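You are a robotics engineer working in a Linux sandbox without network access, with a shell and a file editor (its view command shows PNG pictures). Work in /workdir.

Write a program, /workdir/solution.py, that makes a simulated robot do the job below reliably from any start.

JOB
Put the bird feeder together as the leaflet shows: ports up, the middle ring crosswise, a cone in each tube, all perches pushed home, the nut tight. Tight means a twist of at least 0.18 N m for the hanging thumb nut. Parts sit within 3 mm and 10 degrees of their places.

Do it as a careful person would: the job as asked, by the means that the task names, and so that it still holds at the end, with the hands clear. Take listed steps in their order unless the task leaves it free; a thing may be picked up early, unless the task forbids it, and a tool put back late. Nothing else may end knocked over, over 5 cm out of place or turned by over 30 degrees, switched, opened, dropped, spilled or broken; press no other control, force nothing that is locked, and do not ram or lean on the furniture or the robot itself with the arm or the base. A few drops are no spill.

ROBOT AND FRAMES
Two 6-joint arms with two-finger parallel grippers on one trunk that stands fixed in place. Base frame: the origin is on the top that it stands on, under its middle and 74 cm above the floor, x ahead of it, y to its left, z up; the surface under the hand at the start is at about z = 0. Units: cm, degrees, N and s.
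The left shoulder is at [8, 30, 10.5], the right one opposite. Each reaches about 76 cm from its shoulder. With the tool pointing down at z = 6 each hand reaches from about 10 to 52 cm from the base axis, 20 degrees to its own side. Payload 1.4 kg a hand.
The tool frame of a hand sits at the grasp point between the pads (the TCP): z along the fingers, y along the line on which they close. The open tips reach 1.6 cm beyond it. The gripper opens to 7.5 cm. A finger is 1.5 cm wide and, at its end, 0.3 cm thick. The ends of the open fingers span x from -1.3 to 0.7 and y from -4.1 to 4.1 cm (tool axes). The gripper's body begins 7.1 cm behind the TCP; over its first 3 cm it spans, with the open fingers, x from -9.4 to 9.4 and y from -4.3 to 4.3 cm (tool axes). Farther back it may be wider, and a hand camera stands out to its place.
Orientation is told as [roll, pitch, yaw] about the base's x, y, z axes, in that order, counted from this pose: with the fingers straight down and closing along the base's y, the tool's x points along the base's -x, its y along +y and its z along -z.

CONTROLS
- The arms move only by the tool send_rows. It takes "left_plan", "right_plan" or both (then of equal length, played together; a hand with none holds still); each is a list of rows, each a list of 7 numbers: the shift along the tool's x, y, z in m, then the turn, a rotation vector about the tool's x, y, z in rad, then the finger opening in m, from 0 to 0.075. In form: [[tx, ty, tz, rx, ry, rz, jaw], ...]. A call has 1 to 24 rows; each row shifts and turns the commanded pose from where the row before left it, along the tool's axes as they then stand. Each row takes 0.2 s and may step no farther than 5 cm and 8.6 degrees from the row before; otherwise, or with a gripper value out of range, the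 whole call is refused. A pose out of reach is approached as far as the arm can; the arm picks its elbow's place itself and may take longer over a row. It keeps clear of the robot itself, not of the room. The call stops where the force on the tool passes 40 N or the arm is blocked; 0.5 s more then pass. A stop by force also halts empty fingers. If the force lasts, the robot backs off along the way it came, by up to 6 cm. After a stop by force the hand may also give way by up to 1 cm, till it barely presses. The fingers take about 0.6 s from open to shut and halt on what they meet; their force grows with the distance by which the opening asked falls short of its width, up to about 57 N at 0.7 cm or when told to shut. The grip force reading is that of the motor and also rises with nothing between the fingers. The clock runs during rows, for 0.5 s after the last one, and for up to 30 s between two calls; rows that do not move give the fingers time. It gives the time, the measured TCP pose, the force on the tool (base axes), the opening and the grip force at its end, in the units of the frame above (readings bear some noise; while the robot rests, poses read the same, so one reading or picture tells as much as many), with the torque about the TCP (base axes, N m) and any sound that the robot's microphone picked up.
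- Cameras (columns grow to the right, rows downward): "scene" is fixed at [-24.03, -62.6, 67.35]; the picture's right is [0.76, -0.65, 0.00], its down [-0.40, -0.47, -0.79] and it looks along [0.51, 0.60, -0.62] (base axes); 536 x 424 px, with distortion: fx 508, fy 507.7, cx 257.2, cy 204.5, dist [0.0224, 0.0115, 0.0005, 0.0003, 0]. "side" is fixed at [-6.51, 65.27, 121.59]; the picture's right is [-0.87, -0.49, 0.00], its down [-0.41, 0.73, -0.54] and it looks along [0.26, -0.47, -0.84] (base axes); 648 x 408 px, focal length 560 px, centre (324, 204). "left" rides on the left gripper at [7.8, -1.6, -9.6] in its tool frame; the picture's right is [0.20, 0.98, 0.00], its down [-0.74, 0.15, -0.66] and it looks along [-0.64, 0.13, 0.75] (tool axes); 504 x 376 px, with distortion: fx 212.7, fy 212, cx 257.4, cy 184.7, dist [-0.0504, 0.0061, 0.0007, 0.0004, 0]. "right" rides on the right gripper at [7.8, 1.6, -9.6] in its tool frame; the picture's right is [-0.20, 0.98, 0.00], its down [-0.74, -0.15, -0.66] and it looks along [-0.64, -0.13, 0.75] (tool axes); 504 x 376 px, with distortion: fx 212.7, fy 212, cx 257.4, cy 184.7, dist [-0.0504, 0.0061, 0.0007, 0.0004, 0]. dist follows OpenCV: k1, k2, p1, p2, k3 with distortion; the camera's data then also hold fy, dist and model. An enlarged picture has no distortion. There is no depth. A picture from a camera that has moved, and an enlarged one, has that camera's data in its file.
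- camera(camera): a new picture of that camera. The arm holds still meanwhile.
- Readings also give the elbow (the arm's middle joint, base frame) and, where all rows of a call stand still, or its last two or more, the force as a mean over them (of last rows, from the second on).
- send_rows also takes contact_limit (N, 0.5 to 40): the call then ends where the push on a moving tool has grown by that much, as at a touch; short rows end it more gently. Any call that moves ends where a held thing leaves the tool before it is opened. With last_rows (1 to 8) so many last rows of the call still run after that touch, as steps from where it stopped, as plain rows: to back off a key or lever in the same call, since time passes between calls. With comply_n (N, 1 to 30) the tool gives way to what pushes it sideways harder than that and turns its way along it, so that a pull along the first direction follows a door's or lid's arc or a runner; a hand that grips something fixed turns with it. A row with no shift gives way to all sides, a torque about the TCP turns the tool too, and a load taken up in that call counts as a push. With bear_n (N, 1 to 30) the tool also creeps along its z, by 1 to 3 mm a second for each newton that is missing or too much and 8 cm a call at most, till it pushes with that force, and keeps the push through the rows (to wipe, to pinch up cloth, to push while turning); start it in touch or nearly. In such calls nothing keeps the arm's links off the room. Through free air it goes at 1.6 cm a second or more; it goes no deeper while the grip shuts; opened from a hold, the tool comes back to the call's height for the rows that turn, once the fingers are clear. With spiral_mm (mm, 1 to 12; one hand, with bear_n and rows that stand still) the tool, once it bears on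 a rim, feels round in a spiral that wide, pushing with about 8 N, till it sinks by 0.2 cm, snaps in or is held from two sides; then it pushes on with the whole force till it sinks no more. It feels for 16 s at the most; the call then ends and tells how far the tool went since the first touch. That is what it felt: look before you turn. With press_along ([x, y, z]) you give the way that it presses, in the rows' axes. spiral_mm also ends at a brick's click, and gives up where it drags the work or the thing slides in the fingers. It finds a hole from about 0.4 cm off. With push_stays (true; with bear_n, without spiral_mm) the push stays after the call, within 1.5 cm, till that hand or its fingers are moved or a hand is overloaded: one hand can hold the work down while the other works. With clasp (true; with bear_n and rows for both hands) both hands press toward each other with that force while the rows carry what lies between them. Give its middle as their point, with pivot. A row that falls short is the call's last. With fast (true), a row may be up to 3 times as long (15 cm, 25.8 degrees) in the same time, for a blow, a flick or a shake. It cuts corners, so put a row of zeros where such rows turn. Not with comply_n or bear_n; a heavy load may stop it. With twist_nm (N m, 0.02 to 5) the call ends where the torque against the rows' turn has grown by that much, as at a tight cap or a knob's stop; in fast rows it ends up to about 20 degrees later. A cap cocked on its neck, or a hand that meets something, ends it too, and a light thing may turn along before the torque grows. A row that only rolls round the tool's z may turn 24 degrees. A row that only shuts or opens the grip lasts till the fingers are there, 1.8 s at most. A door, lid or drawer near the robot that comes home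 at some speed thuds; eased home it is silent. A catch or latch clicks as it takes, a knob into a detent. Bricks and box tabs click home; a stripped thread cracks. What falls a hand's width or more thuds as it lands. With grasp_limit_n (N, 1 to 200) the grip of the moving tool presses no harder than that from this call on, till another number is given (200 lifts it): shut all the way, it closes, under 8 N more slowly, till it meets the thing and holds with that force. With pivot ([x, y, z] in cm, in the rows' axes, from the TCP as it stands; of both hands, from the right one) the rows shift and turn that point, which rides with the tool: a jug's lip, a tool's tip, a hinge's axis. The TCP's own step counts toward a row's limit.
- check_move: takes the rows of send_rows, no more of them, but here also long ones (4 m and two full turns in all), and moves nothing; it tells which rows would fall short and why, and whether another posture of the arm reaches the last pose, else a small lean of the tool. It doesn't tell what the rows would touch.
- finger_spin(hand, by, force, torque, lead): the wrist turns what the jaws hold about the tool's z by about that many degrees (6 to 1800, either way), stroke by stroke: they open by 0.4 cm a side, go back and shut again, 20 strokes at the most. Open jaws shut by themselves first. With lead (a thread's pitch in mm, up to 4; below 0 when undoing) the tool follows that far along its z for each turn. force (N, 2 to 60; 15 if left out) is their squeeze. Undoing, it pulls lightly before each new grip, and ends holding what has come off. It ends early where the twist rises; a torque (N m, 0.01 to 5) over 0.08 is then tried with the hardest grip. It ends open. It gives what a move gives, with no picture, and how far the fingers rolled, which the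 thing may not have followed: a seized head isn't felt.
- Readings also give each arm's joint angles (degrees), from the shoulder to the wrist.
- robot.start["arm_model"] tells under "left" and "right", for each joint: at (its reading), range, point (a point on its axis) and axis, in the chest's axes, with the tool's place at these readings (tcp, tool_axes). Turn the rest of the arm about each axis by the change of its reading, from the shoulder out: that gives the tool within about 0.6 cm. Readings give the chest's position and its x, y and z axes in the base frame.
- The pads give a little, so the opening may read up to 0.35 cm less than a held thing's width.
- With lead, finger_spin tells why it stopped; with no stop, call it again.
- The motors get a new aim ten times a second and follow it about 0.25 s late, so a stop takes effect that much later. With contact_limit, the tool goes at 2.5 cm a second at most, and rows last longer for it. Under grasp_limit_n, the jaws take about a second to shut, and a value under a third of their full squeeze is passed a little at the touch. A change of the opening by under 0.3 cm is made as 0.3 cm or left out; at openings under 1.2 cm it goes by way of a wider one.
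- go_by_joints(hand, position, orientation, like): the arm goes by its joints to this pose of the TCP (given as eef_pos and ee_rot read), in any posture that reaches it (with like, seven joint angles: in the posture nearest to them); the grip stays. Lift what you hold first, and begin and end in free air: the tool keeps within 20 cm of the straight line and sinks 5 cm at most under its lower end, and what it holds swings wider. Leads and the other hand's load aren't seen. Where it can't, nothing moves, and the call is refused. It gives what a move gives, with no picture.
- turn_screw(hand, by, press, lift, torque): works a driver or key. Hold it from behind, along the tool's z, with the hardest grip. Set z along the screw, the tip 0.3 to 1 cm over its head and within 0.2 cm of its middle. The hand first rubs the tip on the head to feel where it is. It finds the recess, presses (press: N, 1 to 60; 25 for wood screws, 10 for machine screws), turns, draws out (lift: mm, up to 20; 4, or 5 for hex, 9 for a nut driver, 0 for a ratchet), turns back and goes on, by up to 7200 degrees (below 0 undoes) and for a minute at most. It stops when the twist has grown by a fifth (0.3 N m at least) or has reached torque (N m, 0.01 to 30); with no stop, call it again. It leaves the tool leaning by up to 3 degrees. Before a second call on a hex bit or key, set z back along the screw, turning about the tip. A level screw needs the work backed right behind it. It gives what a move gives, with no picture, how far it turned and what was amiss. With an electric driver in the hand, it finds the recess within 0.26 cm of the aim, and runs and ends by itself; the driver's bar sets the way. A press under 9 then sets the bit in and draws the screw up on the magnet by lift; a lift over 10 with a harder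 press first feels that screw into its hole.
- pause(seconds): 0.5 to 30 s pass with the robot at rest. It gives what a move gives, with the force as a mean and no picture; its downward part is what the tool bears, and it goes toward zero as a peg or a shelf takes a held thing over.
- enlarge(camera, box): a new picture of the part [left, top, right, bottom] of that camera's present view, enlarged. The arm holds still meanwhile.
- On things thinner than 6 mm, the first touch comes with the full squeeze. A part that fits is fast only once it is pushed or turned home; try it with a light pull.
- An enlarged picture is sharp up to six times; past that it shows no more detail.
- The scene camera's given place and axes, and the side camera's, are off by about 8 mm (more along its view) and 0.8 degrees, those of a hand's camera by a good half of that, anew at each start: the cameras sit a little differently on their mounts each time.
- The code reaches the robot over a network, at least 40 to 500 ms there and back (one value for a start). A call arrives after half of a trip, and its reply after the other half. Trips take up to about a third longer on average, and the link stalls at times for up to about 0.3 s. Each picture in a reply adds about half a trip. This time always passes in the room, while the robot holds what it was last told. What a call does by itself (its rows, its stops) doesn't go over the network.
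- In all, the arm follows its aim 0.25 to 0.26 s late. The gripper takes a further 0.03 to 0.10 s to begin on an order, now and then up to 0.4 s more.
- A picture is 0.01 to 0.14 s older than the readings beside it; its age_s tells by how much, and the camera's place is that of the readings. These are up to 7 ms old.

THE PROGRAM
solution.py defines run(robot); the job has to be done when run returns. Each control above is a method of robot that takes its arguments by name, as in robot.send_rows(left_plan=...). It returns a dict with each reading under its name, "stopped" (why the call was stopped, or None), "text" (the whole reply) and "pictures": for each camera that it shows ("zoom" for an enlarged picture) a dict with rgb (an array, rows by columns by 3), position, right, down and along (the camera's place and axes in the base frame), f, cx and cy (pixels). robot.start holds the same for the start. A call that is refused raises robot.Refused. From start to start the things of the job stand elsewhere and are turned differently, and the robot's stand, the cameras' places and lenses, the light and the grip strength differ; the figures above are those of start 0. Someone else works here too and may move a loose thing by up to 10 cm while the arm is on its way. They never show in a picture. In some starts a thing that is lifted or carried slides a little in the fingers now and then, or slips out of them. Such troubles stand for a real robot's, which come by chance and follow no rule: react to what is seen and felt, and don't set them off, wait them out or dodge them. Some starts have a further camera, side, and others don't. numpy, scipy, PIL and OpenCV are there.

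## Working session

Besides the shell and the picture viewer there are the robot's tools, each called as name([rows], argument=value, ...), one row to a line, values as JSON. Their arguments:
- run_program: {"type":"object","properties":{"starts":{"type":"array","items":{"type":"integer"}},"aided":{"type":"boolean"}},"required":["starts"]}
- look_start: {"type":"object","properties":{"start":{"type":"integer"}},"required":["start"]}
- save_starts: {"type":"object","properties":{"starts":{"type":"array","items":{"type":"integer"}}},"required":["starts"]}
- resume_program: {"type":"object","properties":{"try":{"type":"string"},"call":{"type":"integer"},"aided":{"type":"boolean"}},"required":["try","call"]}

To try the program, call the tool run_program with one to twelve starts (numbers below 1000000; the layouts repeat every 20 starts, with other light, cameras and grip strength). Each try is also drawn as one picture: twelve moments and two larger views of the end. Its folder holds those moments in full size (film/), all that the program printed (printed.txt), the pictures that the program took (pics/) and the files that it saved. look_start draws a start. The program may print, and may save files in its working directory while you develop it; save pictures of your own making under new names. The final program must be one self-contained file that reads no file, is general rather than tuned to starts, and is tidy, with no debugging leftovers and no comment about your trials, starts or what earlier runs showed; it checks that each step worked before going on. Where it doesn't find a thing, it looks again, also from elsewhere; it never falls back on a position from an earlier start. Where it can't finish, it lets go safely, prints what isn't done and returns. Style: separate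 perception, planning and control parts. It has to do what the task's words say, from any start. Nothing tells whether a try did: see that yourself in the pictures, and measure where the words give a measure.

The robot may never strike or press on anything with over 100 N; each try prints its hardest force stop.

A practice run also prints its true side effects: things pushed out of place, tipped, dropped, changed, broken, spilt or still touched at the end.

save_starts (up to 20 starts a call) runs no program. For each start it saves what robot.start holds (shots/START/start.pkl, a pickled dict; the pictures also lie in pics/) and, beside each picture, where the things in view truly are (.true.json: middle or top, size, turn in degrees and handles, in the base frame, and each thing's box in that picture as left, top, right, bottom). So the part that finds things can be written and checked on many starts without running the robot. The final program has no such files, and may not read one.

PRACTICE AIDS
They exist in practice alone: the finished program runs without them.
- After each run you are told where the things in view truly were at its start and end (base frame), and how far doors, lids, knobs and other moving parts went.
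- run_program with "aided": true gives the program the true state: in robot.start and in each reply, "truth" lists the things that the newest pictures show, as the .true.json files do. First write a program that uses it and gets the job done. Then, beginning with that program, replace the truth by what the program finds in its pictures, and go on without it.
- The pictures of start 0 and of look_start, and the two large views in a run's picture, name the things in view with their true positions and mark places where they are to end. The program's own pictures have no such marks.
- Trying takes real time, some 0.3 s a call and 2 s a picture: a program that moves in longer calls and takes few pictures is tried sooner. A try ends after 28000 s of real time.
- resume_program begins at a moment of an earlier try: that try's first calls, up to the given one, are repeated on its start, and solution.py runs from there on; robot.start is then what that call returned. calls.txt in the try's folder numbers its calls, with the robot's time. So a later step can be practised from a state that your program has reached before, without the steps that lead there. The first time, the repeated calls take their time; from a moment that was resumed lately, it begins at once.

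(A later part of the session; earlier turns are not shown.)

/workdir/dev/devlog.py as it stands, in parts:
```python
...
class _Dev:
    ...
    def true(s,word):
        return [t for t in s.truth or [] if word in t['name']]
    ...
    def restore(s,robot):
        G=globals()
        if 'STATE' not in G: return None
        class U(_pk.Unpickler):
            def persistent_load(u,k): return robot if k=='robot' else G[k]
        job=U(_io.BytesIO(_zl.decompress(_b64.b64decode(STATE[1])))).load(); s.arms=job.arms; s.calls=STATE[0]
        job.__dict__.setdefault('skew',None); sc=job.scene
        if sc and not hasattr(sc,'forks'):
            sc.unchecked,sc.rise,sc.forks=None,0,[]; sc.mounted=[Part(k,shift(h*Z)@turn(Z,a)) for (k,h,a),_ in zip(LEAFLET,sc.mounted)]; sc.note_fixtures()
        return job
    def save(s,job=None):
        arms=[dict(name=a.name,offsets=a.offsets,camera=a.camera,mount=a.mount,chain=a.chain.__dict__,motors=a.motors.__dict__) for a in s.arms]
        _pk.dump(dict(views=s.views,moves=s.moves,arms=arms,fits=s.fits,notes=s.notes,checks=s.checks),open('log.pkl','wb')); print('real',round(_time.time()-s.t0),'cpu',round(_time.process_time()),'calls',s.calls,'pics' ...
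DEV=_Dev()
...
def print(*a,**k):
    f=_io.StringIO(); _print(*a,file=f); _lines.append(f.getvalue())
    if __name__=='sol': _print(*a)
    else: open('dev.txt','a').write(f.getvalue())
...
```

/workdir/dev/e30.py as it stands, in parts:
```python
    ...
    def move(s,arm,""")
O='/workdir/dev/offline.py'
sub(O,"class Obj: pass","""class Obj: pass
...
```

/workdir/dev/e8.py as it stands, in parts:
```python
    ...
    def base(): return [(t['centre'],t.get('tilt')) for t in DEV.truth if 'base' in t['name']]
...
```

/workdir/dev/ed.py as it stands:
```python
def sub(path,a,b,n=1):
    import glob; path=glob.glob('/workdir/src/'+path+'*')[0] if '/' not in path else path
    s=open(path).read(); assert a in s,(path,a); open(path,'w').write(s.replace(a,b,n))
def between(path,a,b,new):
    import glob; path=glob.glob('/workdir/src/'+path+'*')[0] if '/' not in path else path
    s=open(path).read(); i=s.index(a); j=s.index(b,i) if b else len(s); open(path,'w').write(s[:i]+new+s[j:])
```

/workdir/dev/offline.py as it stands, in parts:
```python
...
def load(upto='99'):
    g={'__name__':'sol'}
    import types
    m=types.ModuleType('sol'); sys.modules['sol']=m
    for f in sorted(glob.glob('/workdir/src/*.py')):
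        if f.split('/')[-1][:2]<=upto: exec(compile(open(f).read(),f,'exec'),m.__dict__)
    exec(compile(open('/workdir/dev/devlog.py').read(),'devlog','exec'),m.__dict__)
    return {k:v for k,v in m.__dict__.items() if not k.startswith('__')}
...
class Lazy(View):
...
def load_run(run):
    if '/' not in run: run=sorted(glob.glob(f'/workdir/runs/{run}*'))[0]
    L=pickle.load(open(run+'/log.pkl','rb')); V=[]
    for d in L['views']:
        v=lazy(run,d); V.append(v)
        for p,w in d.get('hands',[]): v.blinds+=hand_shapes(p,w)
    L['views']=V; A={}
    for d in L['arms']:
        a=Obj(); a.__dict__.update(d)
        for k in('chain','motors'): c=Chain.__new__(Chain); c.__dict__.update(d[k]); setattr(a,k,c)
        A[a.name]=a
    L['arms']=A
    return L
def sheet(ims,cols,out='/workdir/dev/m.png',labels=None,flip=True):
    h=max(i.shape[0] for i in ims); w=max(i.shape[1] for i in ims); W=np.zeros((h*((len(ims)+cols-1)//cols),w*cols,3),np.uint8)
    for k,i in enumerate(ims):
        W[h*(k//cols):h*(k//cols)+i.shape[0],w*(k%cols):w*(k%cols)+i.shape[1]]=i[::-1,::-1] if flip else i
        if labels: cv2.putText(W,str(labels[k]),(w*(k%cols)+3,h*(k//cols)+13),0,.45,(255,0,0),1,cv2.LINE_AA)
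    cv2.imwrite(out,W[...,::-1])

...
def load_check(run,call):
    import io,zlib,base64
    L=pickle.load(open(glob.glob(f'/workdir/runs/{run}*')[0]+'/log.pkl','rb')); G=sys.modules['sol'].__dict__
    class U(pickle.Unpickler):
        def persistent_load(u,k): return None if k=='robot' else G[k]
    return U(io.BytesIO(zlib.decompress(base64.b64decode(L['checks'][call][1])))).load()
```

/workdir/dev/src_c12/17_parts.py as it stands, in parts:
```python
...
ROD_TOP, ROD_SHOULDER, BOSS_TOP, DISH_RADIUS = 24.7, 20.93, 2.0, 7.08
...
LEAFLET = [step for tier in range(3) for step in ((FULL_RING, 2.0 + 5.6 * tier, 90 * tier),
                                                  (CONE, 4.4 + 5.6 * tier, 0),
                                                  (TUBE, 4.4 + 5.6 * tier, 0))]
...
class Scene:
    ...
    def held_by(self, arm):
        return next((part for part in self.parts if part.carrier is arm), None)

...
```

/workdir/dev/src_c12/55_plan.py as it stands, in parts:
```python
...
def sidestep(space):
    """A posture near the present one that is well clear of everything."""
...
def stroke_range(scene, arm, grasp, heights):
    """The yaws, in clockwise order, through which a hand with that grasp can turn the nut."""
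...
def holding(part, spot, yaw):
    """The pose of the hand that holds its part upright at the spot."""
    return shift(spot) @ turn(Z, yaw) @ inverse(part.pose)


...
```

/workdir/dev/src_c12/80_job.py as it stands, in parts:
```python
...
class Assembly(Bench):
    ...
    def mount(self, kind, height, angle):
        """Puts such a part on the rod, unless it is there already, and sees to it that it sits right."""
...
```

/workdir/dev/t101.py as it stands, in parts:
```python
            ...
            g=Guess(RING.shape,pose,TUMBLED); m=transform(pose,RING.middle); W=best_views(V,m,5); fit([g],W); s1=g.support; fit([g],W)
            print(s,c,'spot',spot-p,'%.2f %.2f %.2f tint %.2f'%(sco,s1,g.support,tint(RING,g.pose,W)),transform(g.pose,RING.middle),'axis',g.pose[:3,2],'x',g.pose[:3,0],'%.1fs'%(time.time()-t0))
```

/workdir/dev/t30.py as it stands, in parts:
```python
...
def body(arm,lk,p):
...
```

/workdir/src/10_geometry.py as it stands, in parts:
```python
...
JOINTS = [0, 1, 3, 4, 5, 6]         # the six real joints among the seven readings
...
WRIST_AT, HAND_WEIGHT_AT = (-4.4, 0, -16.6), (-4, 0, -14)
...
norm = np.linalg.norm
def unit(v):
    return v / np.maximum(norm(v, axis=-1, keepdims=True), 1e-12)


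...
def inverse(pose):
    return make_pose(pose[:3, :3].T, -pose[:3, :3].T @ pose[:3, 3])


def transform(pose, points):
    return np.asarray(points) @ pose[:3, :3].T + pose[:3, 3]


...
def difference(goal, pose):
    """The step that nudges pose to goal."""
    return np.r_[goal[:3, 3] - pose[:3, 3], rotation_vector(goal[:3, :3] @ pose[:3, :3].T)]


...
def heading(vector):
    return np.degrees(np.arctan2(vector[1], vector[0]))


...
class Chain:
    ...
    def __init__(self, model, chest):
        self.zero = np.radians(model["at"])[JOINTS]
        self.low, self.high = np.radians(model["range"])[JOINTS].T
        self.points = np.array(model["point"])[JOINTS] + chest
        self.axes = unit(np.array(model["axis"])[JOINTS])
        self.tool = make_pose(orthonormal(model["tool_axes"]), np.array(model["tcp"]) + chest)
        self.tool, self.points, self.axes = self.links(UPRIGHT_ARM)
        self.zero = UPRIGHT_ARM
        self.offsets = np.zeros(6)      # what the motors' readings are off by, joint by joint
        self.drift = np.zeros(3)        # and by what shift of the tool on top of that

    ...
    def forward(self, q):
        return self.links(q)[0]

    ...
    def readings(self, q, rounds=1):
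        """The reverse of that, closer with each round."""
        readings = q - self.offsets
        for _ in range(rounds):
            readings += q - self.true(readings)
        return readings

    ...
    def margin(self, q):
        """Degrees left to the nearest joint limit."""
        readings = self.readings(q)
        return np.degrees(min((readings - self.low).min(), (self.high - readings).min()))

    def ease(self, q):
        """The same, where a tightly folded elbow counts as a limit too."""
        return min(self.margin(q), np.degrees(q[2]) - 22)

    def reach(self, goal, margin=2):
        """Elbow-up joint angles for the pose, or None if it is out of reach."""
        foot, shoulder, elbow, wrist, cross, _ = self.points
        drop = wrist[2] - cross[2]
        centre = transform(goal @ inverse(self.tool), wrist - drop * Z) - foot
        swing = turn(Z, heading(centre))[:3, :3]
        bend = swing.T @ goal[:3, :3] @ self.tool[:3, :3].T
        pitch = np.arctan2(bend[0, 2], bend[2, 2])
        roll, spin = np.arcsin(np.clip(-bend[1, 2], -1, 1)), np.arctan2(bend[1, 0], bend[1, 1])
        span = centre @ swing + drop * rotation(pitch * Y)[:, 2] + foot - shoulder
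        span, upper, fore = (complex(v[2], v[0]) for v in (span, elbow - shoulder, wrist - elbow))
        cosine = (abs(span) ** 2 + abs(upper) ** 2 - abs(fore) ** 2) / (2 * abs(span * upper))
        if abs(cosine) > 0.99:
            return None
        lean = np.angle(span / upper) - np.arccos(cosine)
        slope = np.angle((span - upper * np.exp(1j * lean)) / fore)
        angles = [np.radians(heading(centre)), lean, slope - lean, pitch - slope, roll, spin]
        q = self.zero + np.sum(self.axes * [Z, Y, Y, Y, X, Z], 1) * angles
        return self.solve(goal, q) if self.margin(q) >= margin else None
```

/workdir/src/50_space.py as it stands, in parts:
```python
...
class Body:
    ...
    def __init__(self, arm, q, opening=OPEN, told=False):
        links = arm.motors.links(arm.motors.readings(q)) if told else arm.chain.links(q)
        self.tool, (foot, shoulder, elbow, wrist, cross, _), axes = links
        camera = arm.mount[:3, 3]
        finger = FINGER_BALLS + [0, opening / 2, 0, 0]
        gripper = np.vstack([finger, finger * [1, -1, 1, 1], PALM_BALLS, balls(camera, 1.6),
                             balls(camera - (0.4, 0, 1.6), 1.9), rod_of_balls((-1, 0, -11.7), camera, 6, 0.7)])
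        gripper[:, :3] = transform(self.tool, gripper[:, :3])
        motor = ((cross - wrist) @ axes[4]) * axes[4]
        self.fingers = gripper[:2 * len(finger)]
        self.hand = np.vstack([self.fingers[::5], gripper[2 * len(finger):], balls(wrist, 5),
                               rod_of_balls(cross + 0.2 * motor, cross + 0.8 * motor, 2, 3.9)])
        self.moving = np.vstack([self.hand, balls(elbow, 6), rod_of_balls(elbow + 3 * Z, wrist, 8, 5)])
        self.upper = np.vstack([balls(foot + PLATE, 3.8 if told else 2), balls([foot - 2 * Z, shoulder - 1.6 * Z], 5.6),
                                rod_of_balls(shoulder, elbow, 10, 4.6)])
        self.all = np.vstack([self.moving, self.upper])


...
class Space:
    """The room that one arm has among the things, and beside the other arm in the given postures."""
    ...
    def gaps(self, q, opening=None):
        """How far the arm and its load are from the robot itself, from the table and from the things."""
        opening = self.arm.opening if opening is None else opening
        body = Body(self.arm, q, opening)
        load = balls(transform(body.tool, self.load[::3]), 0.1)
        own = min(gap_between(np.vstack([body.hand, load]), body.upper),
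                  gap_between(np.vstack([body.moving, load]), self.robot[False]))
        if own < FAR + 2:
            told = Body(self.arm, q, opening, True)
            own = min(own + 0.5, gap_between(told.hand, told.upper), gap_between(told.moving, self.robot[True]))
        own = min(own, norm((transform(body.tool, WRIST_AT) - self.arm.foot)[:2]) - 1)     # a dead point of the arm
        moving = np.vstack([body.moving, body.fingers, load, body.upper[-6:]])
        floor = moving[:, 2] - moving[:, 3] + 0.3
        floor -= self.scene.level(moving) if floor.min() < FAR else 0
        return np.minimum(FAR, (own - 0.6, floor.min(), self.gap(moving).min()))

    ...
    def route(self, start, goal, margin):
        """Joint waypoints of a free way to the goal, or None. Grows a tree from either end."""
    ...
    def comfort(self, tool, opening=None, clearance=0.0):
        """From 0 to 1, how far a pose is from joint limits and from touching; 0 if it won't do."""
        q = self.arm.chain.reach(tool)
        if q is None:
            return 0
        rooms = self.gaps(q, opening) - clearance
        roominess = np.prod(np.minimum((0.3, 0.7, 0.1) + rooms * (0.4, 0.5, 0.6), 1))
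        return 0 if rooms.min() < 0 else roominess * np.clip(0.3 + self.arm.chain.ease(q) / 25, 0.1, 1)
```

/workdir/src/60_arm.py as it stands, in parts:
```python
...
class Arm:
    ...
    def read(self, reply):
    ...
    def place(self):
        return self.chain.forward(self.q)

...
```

```bash
cd /workdir/dev; python3 - <<'EOF'
import re
s=open('offline.py').read()
s=s.replace("""        A[a.name]=a
""","""        A[a.name]=a; DEV.upgrade(a)
""").replace("    return U(io.BytesIO(zlib.decompress(base64.b64decode(L['checks'][call][1])))).load()","""    job=U(io.BytesIO(zlib.decompress(base64.b64decode(L['checks'][call][1])))).load()
    for a in job.arms: DEV.upgrade(a)
    return job""")
open('offline.py','w').write(s)
s=open('devlog.py').read()
s=s.replace("""        job.__dict__.setdefault('skew',None); sc=job.scene
""","""        job.__dict__.setdefault('skew',None); sc=job.scene
        for a in job.arms: s.upgrade(a)
""").replace("""    def save(s,job=None):""","""    def upgrade(s,a):
        if not hasattr(a.motors,'drift'):
            for c in (a.motors,a.chain): c.offsets,c.drift,c.low,c.high=a.offsets,np.zeros(3),a.motors.low,a.motors.high
    def save(s,job=None):""").replace("offsets=a.offsets,","offsets=a.motors.offsets,")
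open('devlog.py','w').write(s)
EOF
cat > t123.py <<'EOF'
from offline import *
for run in ['036_start%d'%s for s in (123,126,129,133,134)]:
    L=load_run(run); Q=np.array([m['q'] for m in L['moves']]); a=L['arms']['left']; c=a.motors
    print(run,'J3 pct',np.percentile(np.degrees(Q[:,2]),[50,90,97,99,100]))
print(np.degrees(c.low),np.degrees(c.high),c.points)
q=np.radians([0,60,100,90,90,0])
for d in (-2.5,-1.2,1.2,2.5):
    c.drift=np.array([d,0,0]); out=[]
    for j3 in range(100,181,10):
        q[2]=np.radians(j3); out.append('%d:%.0f/%.0f/%.2f'%(j3,np.degrees(c.readings(q,1)[2]),np.degrees(c.readings(q,5)[2]),norm(difference(c.forward(c.true(c.readings(q,5))),c.forward(q))[:3])))
    print(d,*out)
t=time.time(); [c.margin(q) for _ in range(1000)]; print(time.time()-t)
EOF
python3 t123.py
```

```text
036_start123 J3 pct [103.94 136.22 146.2  150.92 155.18]
036_start126 J3 pct [103.09 137.62 144.26 150.17 155.57]
036_start129 J3 pct [101.5  132.2  143.   150.25 163.59]
036_start133 J3 pct [104.33 139.32 154.08 155.88 159.24]
036_start134 J3 pct [111.9  139.11 147.93 150.39 160.35]
[-148.  -88.    2.  -88.    2. -118.] [173. 118. 175.  88. 178. 118.] [[ 5.99 30.01  6.41]
 [ 7.99 30.01 10.5 ]
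 [ 7.98 30.   36.9 ]
 [32.49 30.01 42.91]
 [36.44 30.01 35.51]
 [32.49 30.01 31.98]]
-2.5 100:93/93/0.00 110:104/104/0.00 120:115/114/0.00 130:125/125/0.00 140:136/136/0.00 150:147/146/0.00 160:157/157/0.00 170:167/167/0.00 180:177/177/0.00
-1.2 100:97/97/0.00 110:108/108/0.00 120:118/118/0.00 130:128/128/0.00 140:139/139/0.00 150:149/149/0.00 160:159/159/0.00 170:169/169/0.00 180:180/179/0.00
1.2 100:105/105/0.00 110:114/114/0.00 120:124/124/0.00 130:134/134/0.00 140:144/144/0.00 150:154/154/0.00 160:164/163/0.00 170:173/173/0.00 180:183/183/0.00
2.5 100:109/108/0.00 110:118/118/0.00 120:128/127/0.00 130:137/137/0.00 140:147/146/0.00 150:156/156/0.00 160:166/165/0.00 170:176/175/0.00 180:186/184/0.03
0.12142109870910645
```

```bash
cd /workdir/dev; sed -i 's/\[50,90,97,99,100\]/[0,1,3,10,50]/; s/range(100,181,10)/(22,26,30,35,40,45,50,60,70)/' t123.py; python3 t123.py; grep -h -A2 "^cal" ../runs/036*/dev.txt | grep -o "\[[^[]*\]$" | tr '\n' ' '
```

```text
036_start123 J3 pct [ 42.16  61.02  71.22  75.09 103.94]
036_start126 J3 pct [ 38.34  59.24  70.44  73.29 103.09]
036_start129 J3 pct [ 43.37  52.17  53.24  54.53 101.5 ]
036_start133 J3 pct [ 37.4   56.62  62.19  75.13 104.33]
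036_start134 J3 pct [ 35.52  53.61  62.37  79.55 111.9 ]
[-148.  -88.    2.  -88.    2. -118.] [173. 118. 175.  88. 178. 118.] [[ 5.99 30.01  6.41]
 [ 7.99 30.01 10.5 ]
 [ 7.98 30.   36.9 ]
 [32.49 30.01 42.91]
 [36.44 30.01 35.51]
 [32.49 30.01 31.98]]
-2.5 22:-13/10/2.13 26:-6/8/3.35 30:2/58/5.69 35:12/66/6.70 40:20/11/0.06 45:28/18/1.07 50:35/37/1.70 60:47/38/0.16 70:60/56/0.00
-1.2 22:5/7/1.12 26:11/13/0.27 30:17/13/0.48 35:24/21/0.30 40:31/22/0.01 45:37/32/0.02 50:43/40/0.00 60:54/53/0.00 70:65/65/0.00
1.2 22:40/34/0.01 26:42/37/0.00 30:44/41/0.00 35:47/45/0.00 40:51/49/0.00 45:54/53/0.00 50:59/58/0.00 60:67/67/0.00 70:76/76/0.00
2.5 22:59/43/0.08 26:59/45/0.05 30:59/48/0.03 35:60/51/0.01 40:61/55/0.01 45:64/59/0.00 50:67/63/0.00 60:74/72/0.00 70:82/81/0.00
0.1246192455291748
[ 0.14 -0.37  0.03] [-1.09 -0.41  0.46] [-0.71 -0.51  0.74] [ 0.07 -0.41 -0.05] [ 0.55 -0.05 -0.22] [ 0.66 -0.37  0.03] [-0.65  0.16  0.33] [-0.    0.04  0.49] [ 0.19 -0.26  0.09] [ 0.66 -0.13 -0.07] [-0.41  0.03  0.15] [-0.21 -0.03  0.3 ] 
```

```bash
cd /workdir/dev; PYTHONPATH=.:$PYTHONPATH python3 - <<'EOF'
from ed import *
between('10','    def ease(self, q):','    def reach(','')
sub('10','''[JOINTS].T
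''','''[JOINTS].T
        self.low[2] = np.radians(28)    # a nearly straight elbow counts as a limit too
''')
EOF
cd ..; sed -i 's/chain\.ease(/chain.margin(/g' src/*.py; grep -n "\.ease(" src/*.py; cd dev
cat > t124.py <<'EOF'
from offline import *
run,call=sys.argv[1],int(sys.argv[2])
job=load_check(run,call); sc=job.scene
print('base',sc.base.place[:3,3],heading(sc.base.place[:3,0]))
for a in job.arms:
    sp=Space(a,sc); print(a.name,np.degrees(a.q),a.place[:3,3],'wrist',transform(a.place,WRIST_AT),'gaps',sp.gaps(a.q),'held',sc.held_by(a) and sc.held_by(a).kind.name)
part=[p for p in sc.parts if p.carrier][0]; arm=part.carrier; foot=sc.base.place[:3,3]; height=LEAFLET[-1][1]
heights=np.linspace(ROD_TOP+2.5,height,5); yaws=stroke_range(sc,arm,inverse(part.pose),heights); print(yaws[0],yaws[-1])
tools=[holding(part,foot+z*Z,yaws[0]) for z in heights]+[holding(part,foot+height*Z,y) for y in yaws[::-6]]
postures=[arm.chain.reach(t) for t in tools]; other=arm.partner
for k in range(3):
    q=sidestep(Space(other,sc,partner=[arm.q,*postures])); sp=Space(other,sc)
    print('goal',np.degrees(q),other.chain.forward(q)[:3,3],sp.gaps(q))
    print(np.array([sp.gaps(x) for x in np.linspace(other.q_goal,q,12)]).T)
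    for m in (2.5,1.2):
        t=time.time(); w=sp.route(other.q_goal,q,m); print(m,w and len(w),time.time()-t)
EOF
python3 t124.py 036_start133 1414
```

```text
base [30.79 21.96  0.  ] -0.0922755545925118
left [ 31.37 -49.11 105.    73.71  95.81 -36.45] [20.99 25.79 28.39] wrist [ 9.82 27.45 41.33] gaps [2.71 5.   5.  ] held None
right [12.61 26.58 86.6  73.82 82.02 52.41] [ 36.6  -17.11   7.26] wrist [ 42.13 -21.75  22.84] gaps [5. 5. 5.] held nut
117 9
   climb sidestep [1.65 1.64 1.59 1.61] [-0. -0. -0. -0.  0.  0.]
goal [ 26.69 -70.74  96.82  61.45 114.78 -29.52] [13.58 35.99 40.6 ] [5. 5. 5.]
[[ 2.76  1.57  0.35 -0.87 -0.87  0.42  1.78  3.17  4.58  5.    5.    5.  ]
 [ 5.    5.    5.    5.    5.    5.    5.    5.    5.    5.    5.    5.  ]
 [ 5.    5.    5.    5.    5.    5.    5.    5.    5.    5.    5.    5.  ]]
2.5 None 3.686668872833252
1.2 None 3.6099579334259033
   climb sidestep [1.7  1.65 1.52 1.59] [ 0. -0. -0. -0.  0. -0.]
goal [ 33.61 -60.62  89.68  57.58 115.7  -40.39] [16.96 34.18 45.37] [5. 5. 5.]
[[ 2.76  1.94  1.07  0.15 -0.78 -1.14 -0.2   0.9   2.06  3.26  4.51  5.  ]
 [ 5.    5.    5.    5.    5.    5.    5.    5.    5.    5.    5.    5.  ]
 [ 5.    5.    5.    5.    5.    5.    5.    5.    5.    5.    5.    5.  ]]
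2.5 None 3.6839404106140137
1.2 None 3.54107928276062
   climb sidestep [1.6  1.62 1.62 1.56] [ 0. -0. -0. -0. -1.  1.]
goal [ 34.26 -59.95  89.6   53.11  62.32  -6.95] [ 8.93 18.93 46.01] [5. 5. 5.]
[[ 2.76  2.    1.19  0.33 -0.57 -1.22 -0.47  0.59  1.72  2.91  4.16  5.  ]
 [ 5.    5.    5.    5.    5.    5.    5.    5.    5.    5.    5.    5.  ]
 [ 5.    5.    5.    5.    5.    5.    5.    5.    5.    5.    5.    5.  ]]
2.5 None 3.559875965118408
1.2 None 3.418114185333252
```

```bash
cd /workdir/dev; PYTHONPATH=.:$PYTHONPATH python3 - <<'EOF'
from ed import *
sub('50','''        own = min(own, norm((transform(body.tool, WRIST_AT) - self.arm.foot)[:2]) - 1)     # a dead point of the arm
''','''        own = min(own, body.outreach - 1)       # with the wrist over its foot, the arm is at a dead point
''')
sub('50','''        camera = arm.mount[:3, 3]
''','''        self.outreach = (transform(self.tool, WRIST_AT) - foot)[:2] @ unit((shoulder - foot)[:2])
        camera = arm.mount[:3, 3]
''')
EOF
python3 t124.py 036_start133 1414 | grep -v "^ *\["; cd ..; for r in 123:1424 126:532 126:1422 129:1287 131:1535; do echo $r; grep -B2 "^!! ${r#*:} " runs/036_start${r%:*}/dev.txt | cut -c1-120; done
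```

```text
base [30.79 21.96  0.  ] -0.0922755545925118
left [ 31.37 -49.11 105.    73.71  95.81 -36.45] [20.99 25.79 28.39] wrist [ 9.82 27.45 41.33] gaps [2.7 5.  5. ] held None
right [12.61 26.58 86.6  73.82 82.02 52.41] [ 36.6  -17.11   7.26] wrist [ 42.13 -21.75  22.84] gaps [5. 5. 5.] held nut
117 9
   climb sidestep [1.3  1.56 1.32 0.7 ] [-0.  0. -0. -1.  0. -0.]
goal [ 28.62 -32.75  85.22  36.48 103.57 -47.16] [32.2  23.43 49.7 ] [5. 5. 5.]
2.5 1 0.012101888656616211
1.2 1 0.008154153823852539
   climb sidestep [1.41 1.43 1.63 1.53] [-0.  0. -0. -1.  0. -0.]
goal [ 23.24 -41.51  92.71  37.99 108.21 -44.37] [29.25 28.61 47.32] [5. 5. 5.]
2.5 1 0.010918617248535156
1.2 1 0.006810665130615234
   climb sidestep [1.32 1.59 1.56 1.27] [-0.  0. -0. -1.  0. -0.]
goal [ 14.44 -43.76  96.44  38.33 116.57 -43.05] [28.1  34.59 45.46] [4.85 5.   5.  ]
2.5 1 0.013191938400268555
1.2 1 0.008833169937133789
123:1424
   strokes left 68 3 -120
   climb sidestep [1.71 1.7  1.72 1.64] [-0. -0. -0. -0.  0.  0.]
!! 1424 no free way for the right arm
126:532
   climb meeting [ 0.18 -0.01 -0.09  0.28] [ 24. -17.   6.   5.  42. 107. 172.]
   climb sidestep [1.66 1.7  1.7  1.69] [-0. -0. -0. -0. -0.  0.]
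!! 532 no free way for the left arm
126:1422
   strokes left 68 3 -123
   climb sidestep [1.61 1.59 1.59 1.57] [ 0. -0. -0.  0.  0. -0.]
!! 1422 no free way for the right arm
129:1287
   strokes left 68 6 -120
   climb sidestep [1.54 1.5  1.55 1.46] [ 0. -1. -0. -0.  0. -1.]
!! 1287 no free way for the right arm
131:1535
   strokes left 68 6 -117
   climb sidestep [1.67 1.66 1.59 1.58] [-0. -0. -0.  0.  0. -0.]
!! 1535 no free way for the right arm
```

```bash
cd /workdir; grep -n "^!!\|^==" runs/036_start134/dev.txt | cut -c1-120; sed -n '/== call 1097/,/== call 1392/p' runs/036_start134/dev.txt | grep -v "climb\|down " | cut -c1-190 | tail -62
```

```text
27:== call 148 step1 t=202 real 540
34:== call 168 step2 t=262 real 600
102:== call 369 step3 t=630 real 1456
124:== call 431 step4 t=714 real 1610
158:!! 532 the tube and the rod aren't to be seen together
159:== call 532 trouble t=881 real 1948
194:!! 638 the tube and the rod aren't to be seen together
195:== call 638 trouble t=1020 real 2202
238:== call 754 step5 t=1175 real 2501
308:== call 963 step6 t=1566 real 3366
328:== call 1025 step7 t=1645 real 3505
352:== call 1097 step8 t=1750 real 3710
406:!! 1269 the base has been moved
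407:== call 1269 trouble t=2047 real 4365
419:!! 1316 the base isn't where it was
420:== call 1316 trouble t=2142 real 4604
426:!! 1347 the base isn't where it was
427:== call 1347 trouble t=2190 real 4715
433:!! 1372 the base isn't where it was
434:== call 1372 trouble t=2226 real 4779
439:!! 1392 the base has been moved
440:== call 1392 trouble t=2258 real 4836
548:!! 1663 the ring isn't on its seat
549:== call 1663 trouble t=2665 real 5673
550:!! GAVE UP the ring isn't on its seat
== call 1097 step8 t=1750 real 3710
   fetch left 0.62
   lying ring [ 0.1  -0.02  0.27  0.03 -0.01 -1.15] 0.64/0.96
   held ring [-0.1  -0.03  0.03  0.32 -0.46 -0.67] 0.65/0.94 5.63
   fetch right 0.27
   lying perch [-0.1  -0.06  0.14 -0.02  0.   -0.07] 0.94/0.94
   held perch [-0.03  0.02 -0.09  0.42  0.04 -0.32] 0.80/0.57 0.66
   held ring [ 0.18  0.    0.01 -0.4   0.12 -4.3 ] 0.63/0.60 5.56
      relate [ 0.12 -0.12 -0.24] 1.81 [0.77 0.61] [ 0.13 -0.02  0.07  0.01 -0.16  0.05]
   rel [ 0.2  -0.25  1.18] [ 0.28 -0.19]
      relate [ 0.    0.   -0.36] 1.98 [0.77 0.63] [ 0.02 -0.    0.01  0.01 -0.26  0.02]
   rel [-0.08 -0.03  0.71] [-0.15  0.4 ]
      relate [ 0.   -0.24 -0.24] 1.05 [0.8  0.64] [-0.05  0.01 -0.01  0.01 -0.02 -0.01]
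   rel [ 0.03  0.   -0.38] [-1.4 -0.8]
   most 25
   depth 0.63 0.54 1.51
   fetch right 0.19
   lying perch [-0.27 -0.02  0.05 -0.02 -0.    0.09] 0.91/0.94
   held perch [ 0.05  0.04 -0.14 -0.14 -0.1  -0.12] 0.83/0.54 0.66
   held ring [-0.05  0.    0.01 -0.06 -0.85  0.49] 0.63/0.20 5.56
      relate [ 0.12 -0.24 -0.36] 1.7 [0.76 0.66] [ 0.02  0.01 -0.   -0.09  0.16  0.63]
   rel [-0.05 -0.36  1.02] [0.31 0.34]
      relate [ 0.12 -0.24 -0.24] 1.78 [0.72 0.64] [-0.05 -0.03  0.02 -0.02  0.26  0.31]
   rel [0.   0.09 0.76] [ 0.33 -0.03]
      relate [ 0.36 -0.12  0.  ] 0.83 [0.68 0.65] [ 0.01 -0.   -0.    0.04 -0.   -0.13]
   rel [ 0.06 -0.03 -0.46] [-0.89  0.26]
   most 25
   depth 0.55 0.64 1.47
   ways 19 0.86 right 2
   held ring [-0.01  0.    0.01  0.05 -0.08 -1.98] 0.63/0.68 5.56
   ring [39.26  8.21  1.47] [-0.   -0.01  1.  ] [-0.98  0.21 -0.  ] 0.54
   ring [39.24  8.19  1.47] [0.01 0.   1.  ] [-0.99  0.11  0.01] 0.71
   ring [39.24  8.19  1.47] [0.01 0.   1.  ] [-0.99  0.11  0.01] 0.71
   ring [39.24  8.19  1.47] [ 0. -0. -1.] [-1.    0.08 -0.  ] 0.59
   ring [39.25  8.18  1.47] [ 0. -0. -1.] [-1.    0.08 -0.  ] 0.58
   ring [39.25  8.2   1.46] [-0.  0. -1.] [-0.95  0.3   0.  ] 0.52
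   perch? 0.6 0.63
   perch? 0.72 0.69
   ways 19 0.87 right 2
   handiest right 0.65 2
   lying ring [-0.14  0.23  0.33  0.41 -0.16  0.25] 0.64/0.66
   held ring [ 0.    0.03 -0.05  0.05 -0.39  0.28] 0.62/0.56 5.63
!! 1269 the base has been moved
== call 1269 trouble t=2047 real 4365
   held ring [ 0.    0.03 -0.05  0.06 -0.39  0.28] 0.60/0.49 5.63
   stack [ 0.04  1.37 -0.02 -0.11  0.24 -0.1 ] 0.16
!! 1316 the base isn't where it was
== call 1316 trouble t=2142 real 4604
   stack [  0.78   0.78   0.27  -0.04   0.01 -10.  ] 0.16
!! 1347 the base isn't where it was
== call 1347 trouble t=2190 real 4715
   stack [ 0.66  0.59  0.28  0.1   0.25 -4.04] 0.15
!! 1372 the base isn't where it was
== call 1372 trouble t=2226 real 4779
!! 1392 the base has been moved
== call 1392 trouble t=2258 real 4836
```

```bash
cd /workdir/dev; cat > t125.py <<'EOF'
from offline import *
L=load_run('036_start134')
for n in L['notes']:
    if n[0]=='shift' and 1225<n[1]<1420: print(n[1],n[2],'%.2f %.2f'%(n[3],n[4]),n[5],end=' | ')
print()
last=None
for v in L['views']:
    for t in v.truth or []:
        if 'base' in t['name']:
            k=(tuple(t['centre']),t['yaw'],t['tilt'])
            if last is None or norm(np.subtract(k[0],last[0]))>.25 or abs(k[1]-last[1])>2: print(v.call,k); last=k
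EOF
python3 t125.py | cut -c1-5000; sed -n '440,550p' ../runs/036_start134/dev.txt | grep -v "climb\|down \|   ring \[" | cut -c1-200
```

```text
1226 right 0.49 0.49 [0. 0. 0.]
1228 right 0.47 0.47 [0. 0. 0.]
1231 right 0.46 0.46 [0. 0. 0.]
1241 right 0.48 0.48 [0. 0. 0.]
1244 right 0.48 0.48 [0. 0. 0.]
1246 right 0.46 0.46 [0. 0. 0.]
1250 right 0.45 0.45 [0. 0. 0.]
1252 right 0.45 0.45 [0. 0. 0.]
1254 None 0.38 0.38 [0. 0. 0.]
1256 left 0.36 0.34 [0.3 0.  0. ]
1258 left 0.35 0.33 [0.3 0.3 0. ]
1260 left 0.29 0.28 [0.3 0.3 0. ]
1269 left 0.17 0.34 [  7.5 -12.    0. ]
1288 left 0.28 0.29 [10.5 -1.5  0. ]
1296 left 0.25 0.31 [-7.8 11.7  0. ]
1299 left 0.25 0.29 [-7.5 11.7  0. ]
1301 left 0.25 0.35 [-7.5 11.7  0. ]
1303 left 0.26 0.32 [-7.5 11.7  0. ]
1306 left 0.26 0.31 [-7.5 11.7  0. ]
1310 left 0.27 0.31 [-7.5 11.7  0. ]
1312 left 0.27 0.33 [-7.5 11.7  0. ]
1314 left 0.27 0.33 [-7.5 11.7  0. ]
1323 left 0.21 0.23 [-7.8 -3.   0. ]
1329 left 0.19 0.21 [ 2.7 -1.2  0. ]
1332 left 0.18 0.22 [-4.2 10.2  0. ]
1334 left 0.20 0.22 [ 2.7 -1.2  0. ]
1339 left 0.18 0.21 [-4.2 10.2  0. ]
1345 left 0.19 0.20 [ 6.9 -3.   0. ]
1353 left 0.21 0.28 [-4.2 10.2  0. ]
1358 right 0.15 0.23 [-4.2  9.9  0. ]
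1363 left 0.23 0.23 [0.9 0.3 0. ]
1365 left 0.24 0.24 [0.9 0.3 0. ]
1368 left 0.24 0.24 [0.9 0.3 0. ]
1370 left 0.23 0.23 [1.2 0.3 0. ]
1377 left 0.18 0.20 [ 4.5 -1.8  0. ]
1382 left 0.23 0.25 [ 2.4 -0.9  0. ]
1385 left 0.23 0.25 [ 2.4 -0.9  0. ]
1387 left 0.22 0.25 [ 2.4 -0.9  0. ]
1392 right 0.11 0.21 [-3.9 10.5  0. ]
1395 right 0.24 0.24 [ 0.  -0.3  0. ]
1397 right 0.26 0.25 [ 0.  -0.3  0. ]
1399 left 0.31 0.31 [-0.3 -0.6  0. ]
1402 left 0.31 0.30 [-0.3 -0.6  0. ]
1404 left 0.32 0.32 [-0.3 -0.6  0. ]
1406 left 0.31 0.32 [-0.3 -0.6  0. ]
1411 right 0.25 0.26 [ 0.  -0.3  0. ]
1413 right 0.27 0.28 [ 0.  -0.3  0. ]
1416 right 0.26 0.28 [ 0.  -0.3  0. ]
1418 right 0.27 0.27 [ 0.  -0.3  0. ]

3 ((26.0, -3.0, 12.4), -90.0, 0)
490 ((26.3, -3.0, 12.4), -90.0, 0)
633 ((26.7, -3.0, 12.4), -90.0, 0)
637 ((28.5, -2.5, 13.1), -92.0, 8)
644 ((26.7, -2.7, 12.4), -92.0, 0)
750 ((27.0, -3.1, 12.4), -88.0, 0)
1323 ((31.5, -3.5, 12.4), -117.0, 0)
1329 ((30.4, -5.0, 12.4), -115.0, 0)
1522 ((30.7, -4.7, 12.4), -116.0, 0)
1606 ((30.9, -4.9, 12.4), -116.0, 0)
1619 ((31.1, -5.1, 12.4), -116.0, 0)
== call 1392 trouble t=2258 real 4836
   stack [ -0.3   -0.51   0.15   0.04   0.06 -24.11] 0.53
   yaw [31.26 -5.24  0.15] 0.53 []
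   perch? 0.44 0.58
   perch? 0.56 0.77
   ways 20 0.9 left -22
   handiest left 0.0 -22
   fetch left 0.47
   lying ring [-0.06  0.12 -0.01 -0.06  0.12  0.05] 0.59/0.62
   held ring [-0.26 -0.03 -0.14  0.09 -0.45 -0.11] 0.59/0.79 5.67
   held ring [-0.    0.01 -0.   -0.22 -0.08 -0.2 ] 0.61/0.73 5.67
   perch? 0.68 0.7
   perch? 0.76 0.71
   ways 20 0.89 left -22
   handiest right 0.66 -22
   lying ring [-0.47  0.06  0.14 -0.03  0.16 -0.05] 0.69/0.58
   held ring [-0.08  0.03 -0.02 -0.05 -0.03 -0.15] 0.60/0.52 5.56
   stack [ 0.   -0.03  0.04 -0.09  0.06  0.04] 0.53
   held ring [ 0.02  0.02 -0.02  0.15  0.06  0.04] 0.59/0.51 5.56
   palm 1.19
      relate [ 0.    0.   -0.24] 1.82 [0.63 0.64] [ 0.04  0.02 -0.01 -0.16  0.19 -0.04]
   rel [ 0.   -0.02 25.54] [0.33 0.  ]
      relate [-0.12  0.   -0.24] 1.81 [0.62 0.61] [-0.   -0.   -0.01 -0.06  0.07  0.05]
   rel [ 0.01 -0.06 25.15] [0.16 0.16]
      relate [ 0.    0.   -0.24] 1.74 [0.62 0.66] [-0.05  0.    0.01  0.07 -0.05  0.04]
   rel [ 0.03 -0.01 23.25] [-0.01  0.16]
   stack [ 0.35  0.28 -0.01 -0.    0.02 -2.08] 0.49
   stack [ 0.11 -0.06 -0.01 -0.13  0.    0.35] 0.52
   stack [-0.09  0.17  0.42  0.55 -0.16  0.28] 0.46
   seated [0.08 0.01 0.98] [-1.6  -1.02] -3 [0.58 0.6 ]
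   stack [ 0.04 -0.08 -0.04 -0.09  0.02  0.18] 0.53
   stack [-0.03 -0.04 -0.07  0.29  0.14 -0.1 ] 0.45
   stack [-0.07  0.14  0.38  0.48 -0.06  0.33] 0.45
   stack [-0.28  0.46 -0.21 -0.02  0.23  0.19] 0.36
   seated [ 0.06 -0.    0.96] [-1.55 -1.51] -3 [0.68 0.57]
   TRUE [(' base', [30.7, -4.7, 12.4], -116.0, 0), (' ring', [30.7, -4.7, 15.7], -26.0, 2), (' tube', [30.3, -5.1, 12.4], -145.0, 15)]
   stack [-0.29  0.01  0.21 -0.04  0.15 -6.89] 0.49
   held ring [-0.06 -0.05  0.05  0.07  0.16  0.17] 0.64/0.56 5.63
      relate [-0.24  0.    0.24] 1.63 [0.64 0.53] [ 0.    0.   -0.01  0.17 -0.01  0.08]
   rel [-0.03 -0.01 14.17] [2.13 0.39]
   stack [ 0.14 -0.11  0.21 -0.01  0.17  0.07] 0.51
   stack [-0.06  0.11  0.02  0.19 -0.08  0.09] 0.38
   stack [0.05 0.06 0.19 0.19 0.02 0.08] 0.42
   seated [ 0.07 -0.29  0.88] [-1.01 -1.15] 2 [0.49 0.48]
   stack [-0.09  0.17  0.05  0.15  0.05  0.11] 0.39
   stack [ 0.39 -0.12 -0.08 -0.06  0.1  -0.17] 0.38
   stack [0.04 0.05 0.18 0.18 0.05 0.06] 0.41
   stack [ 0.67  0.1   0.11  0.15 -0.11 -0.05] 0.40
   seated [0.06 0.03 0.96] [-1.78 -1.22] 8 [0.61 0.48]
   TRUE [(' base', [30.8, -4.8, 12.4], -116.0, 0), (' ring', [30.8, -4.8, 15.6], -22.0, 2), (' tube', [30.5, -5.2, 12.4], -142.0, 16)]
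   stack [ 0.2   0.07  0.19  0.15  0.11 -0.01] 0.51
   held ring [-0.16  0.02  0.22  5.56  0.26  4.71] 0.60/0.47 5.49
      relate [0.12 0.12 0.24] 1.58 [0.62 0.52] [-0.04  0.02 -0.01  0.32 -0.16  0.07]
   rel [-0.09  0.04 14.19] [ 1.44 -1.32]
   stack [ 0.24 -0.29  0.19  0.26  0.08 -0.14] 0.49
   stack [ 0.07 -0.29 -0.16 -0.03  0.1   0.1 ] 0.30
   stack [-0.03  0.09  0.17  0.21  0.12  0.13] 0.36
   seated [-0.03 -0.03  0.87] [-0.03  0.3 ] 0 [0.66 0.42]
   stack [ 0.07 -0.24 -0.26  0.02 -0.03  0.02] 0.33
   stack [ 0.08 -0.19 -0.08  0.05  0.09  0.11] 0.43
   stack [-0.07  0.08  0.18  0.21  0.13  0.03] 0.37
   stack [ 0.01 -0.4   0.07  0.13  0.04  0.08] 0.35
   seated [-0.02 -0.08  0.79] [-0.02  0.01] 1 [0.66 0.51]
   TRUE [(' base', [31.1, -5.1, 12.4], -116.0, 0), (' ring', [31.1, -5.1, 15.5], -29.0, 0), (' tube', [30.9, -5.4, 12.3], -149.0, 18)]
   stack [-0.08 -0.2   0.25  0.12  0.08 -1.07] 0.53
   held ring [-0.02 -0.    0.13 -0.24  0.17  0.28] 0.64/0.54 5.63
      relate [-0.12 -0.12  0.24] 1.64 [0.67 0.55] [ 0.01  0.   -0.   -0.1  -0.13 -0.19]
   rel [ 0.06  0.03 13.97] [-0.15 -0.32]
!! 1663 the ring isn't on its seat
== call 1663 trouble t=2665 real 5673
!! GAVE UP the ring isn't on its seat
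```

```bash
cd /workdir/dev; cat > t126.py <<'EOF'
from offline import *
run=sys.argv[1]; L=load_run(run); calls=[int(c) for c in sys.argv[3:]]
V=[v for v in L['views'] if v.call in calls]
sheet([v.rgb for v in V],int(sys.argv[2]),labels=['%d %s'%(v.call,v.h) for v in V])
EOF
python3 t126.py 036_start134 3 1256 1260 1269 1288 1301 1314; sed -n '140,200p' ../runs/036_start134/dev.txt | grep -v "climb\|down " | cut -c1-170
```

```text
      relate [-0.12  0.   -0.36] 1.68 [0.71 0.61] [-0.03 -0.01  0.01  0.78 -0.25  0.48]
   rel [ 0.24 -0.03  5.4 ] [-0.11 -0.84]
   stack [ 0.22  0.07 -0.26  0.22 -0.03  0.18] 0.59
   stack [-0.11  0.08 -0.09  0.32 -0.01 -0.07] 0.65
   stack [-0.23  0.05  0.37  0.39  0.16  0.28] 0.60
   seated [0.55 0.08 0.22] [-15.68  -2.21] 0 [0.56 0.66]
   stack [-0.01  0.13 -0.08  0.31  0.05  0.04] 0.66
   stack [ 0.1  -0.   -0.05 -0.06  0.05 -0.07] 0.60
   stack [-0.23  0.03  0.35  0.38  0.16  0.27] 0.59
   stack [-0.28 -0.25  0.21  0.09  0.17  0.09] 0.59
   seated [0.56 0.06 0.24] [-16.03  -1.44] 0 [0.54 0.65]
   TRUE [(' base', [26.3, -3.0, 12.4], -90.0, 0), (' tube', [26.3, -3.0, 6.5], -71.0, 17), (' cone', [26.3, -3.0, 5.7], 178.0, 0)]
   stack [-0.1   0.07  0.5   0.45 -0.02  0.05] 0.58
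   held tube [ 0.02  0.02  0.07 -0.07  0.43 -0.32] 0.48/0.99 5.04
      relate [0.24 0.24 0.36] 1.12 [0.56 0.25] [-0.   -0.   -0.01  0.02  0.06 -0.07]
!! 532 the tube and the rod aren't to be seen together
== call 532 trouble t=881 real 1948
   stack [ 0.35  0.08  0.13  0.34  0.14 -1.14] 0.56
   yaw [27.49 -2.91  0.13] 0.56 []
   stack [-0.05 -0.15  0.09 -0.2  -0.01 -0.01] 0.64
   stack [-0.13 -0.19  0.27  0.22  0.09  0.35] 0.54
   seated [0.54 0.01 0.27] [-16.16  -1.7 ] -2 [0.51 0.65]
   stack [-0.01 -0.18  0.09 -0.2  -0.05  0.02] 0.64
   stack [-0.21 -0.21 -0.03 -0.14  0.14 -0.19] 0.61
   stack [-0.17 -0.16  0.27  0.24  0.17  0.32] 0.53
   stack [-0.13  0.02  0.44  0.57  0.04  0.04] 0.65
   seated [0.56 0.07 0.22] [-15.56  -1.77] 0 [0.53 0.67]
   stack [-0.21 -0.21 -0.02 -0.2   0.21  1.09] 0.61
   stack [-0.02  0.01 -0.04 -0.14  0.29 -0.18] 0.64
   stack [ 0.17  0.15  0.41  0.47  0.09 -0.08] 0.64
   seated [0.5  0.06 0.35] [-15.11  -1.62] 0 [0.43 0.71]
   stack [-0.01  0.    0.   -0.12  0.19 -0.17] 0.64
   stack [ 0.21 -0.02  0.12 -0.35  0.02 -0.09] 0.60
   stack [ 0.19  0.15  0.43  0.46  0.01 -0.03] 0.64
   stack [-0.04 -0.03  0.22  0.16  0.22 -0.13] 0.53
   seated [0.54 0.09 0.25] [-15.63  -2.16] 1 [0.55 0.66]
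   TRUE [(' base', [26.5, -2.9, 12.4], -90.0, 0), (' tube', [26.5, -2.8, 6.5], -72.0, 17), (' cone', [26.5, -2.9, 5.7], 178.0, 0)]
   stack [-0.07  0.04 -0.58  0.46 -0.08 -0.08] 0.58
   held tube [-0.31 -0.1  -0.1   0.11 -0.21  0.33] 0.51/0.99 5.08
      relate [-0.12  0.12 -0.6 ] 1.29 [0.63 0.57] [ 0.08  0.05  0.01  0.11 -0.    0.26]
   rel [0.54 0.01 4.65] [-15.61  -2.66]
      relate [ 0.    0.   -0.72] 0.81 [0.51 0.16] [ 0.01  0.01  0.    0.59 -1.03 -0.11]
!! 638 the tube and the rod aren't to be seen together
== call 638 trouble t=1020 real 2202
   stack [ 0.48  0.24  0.06 -0.06 -0.14 -2.17] 0.48
```

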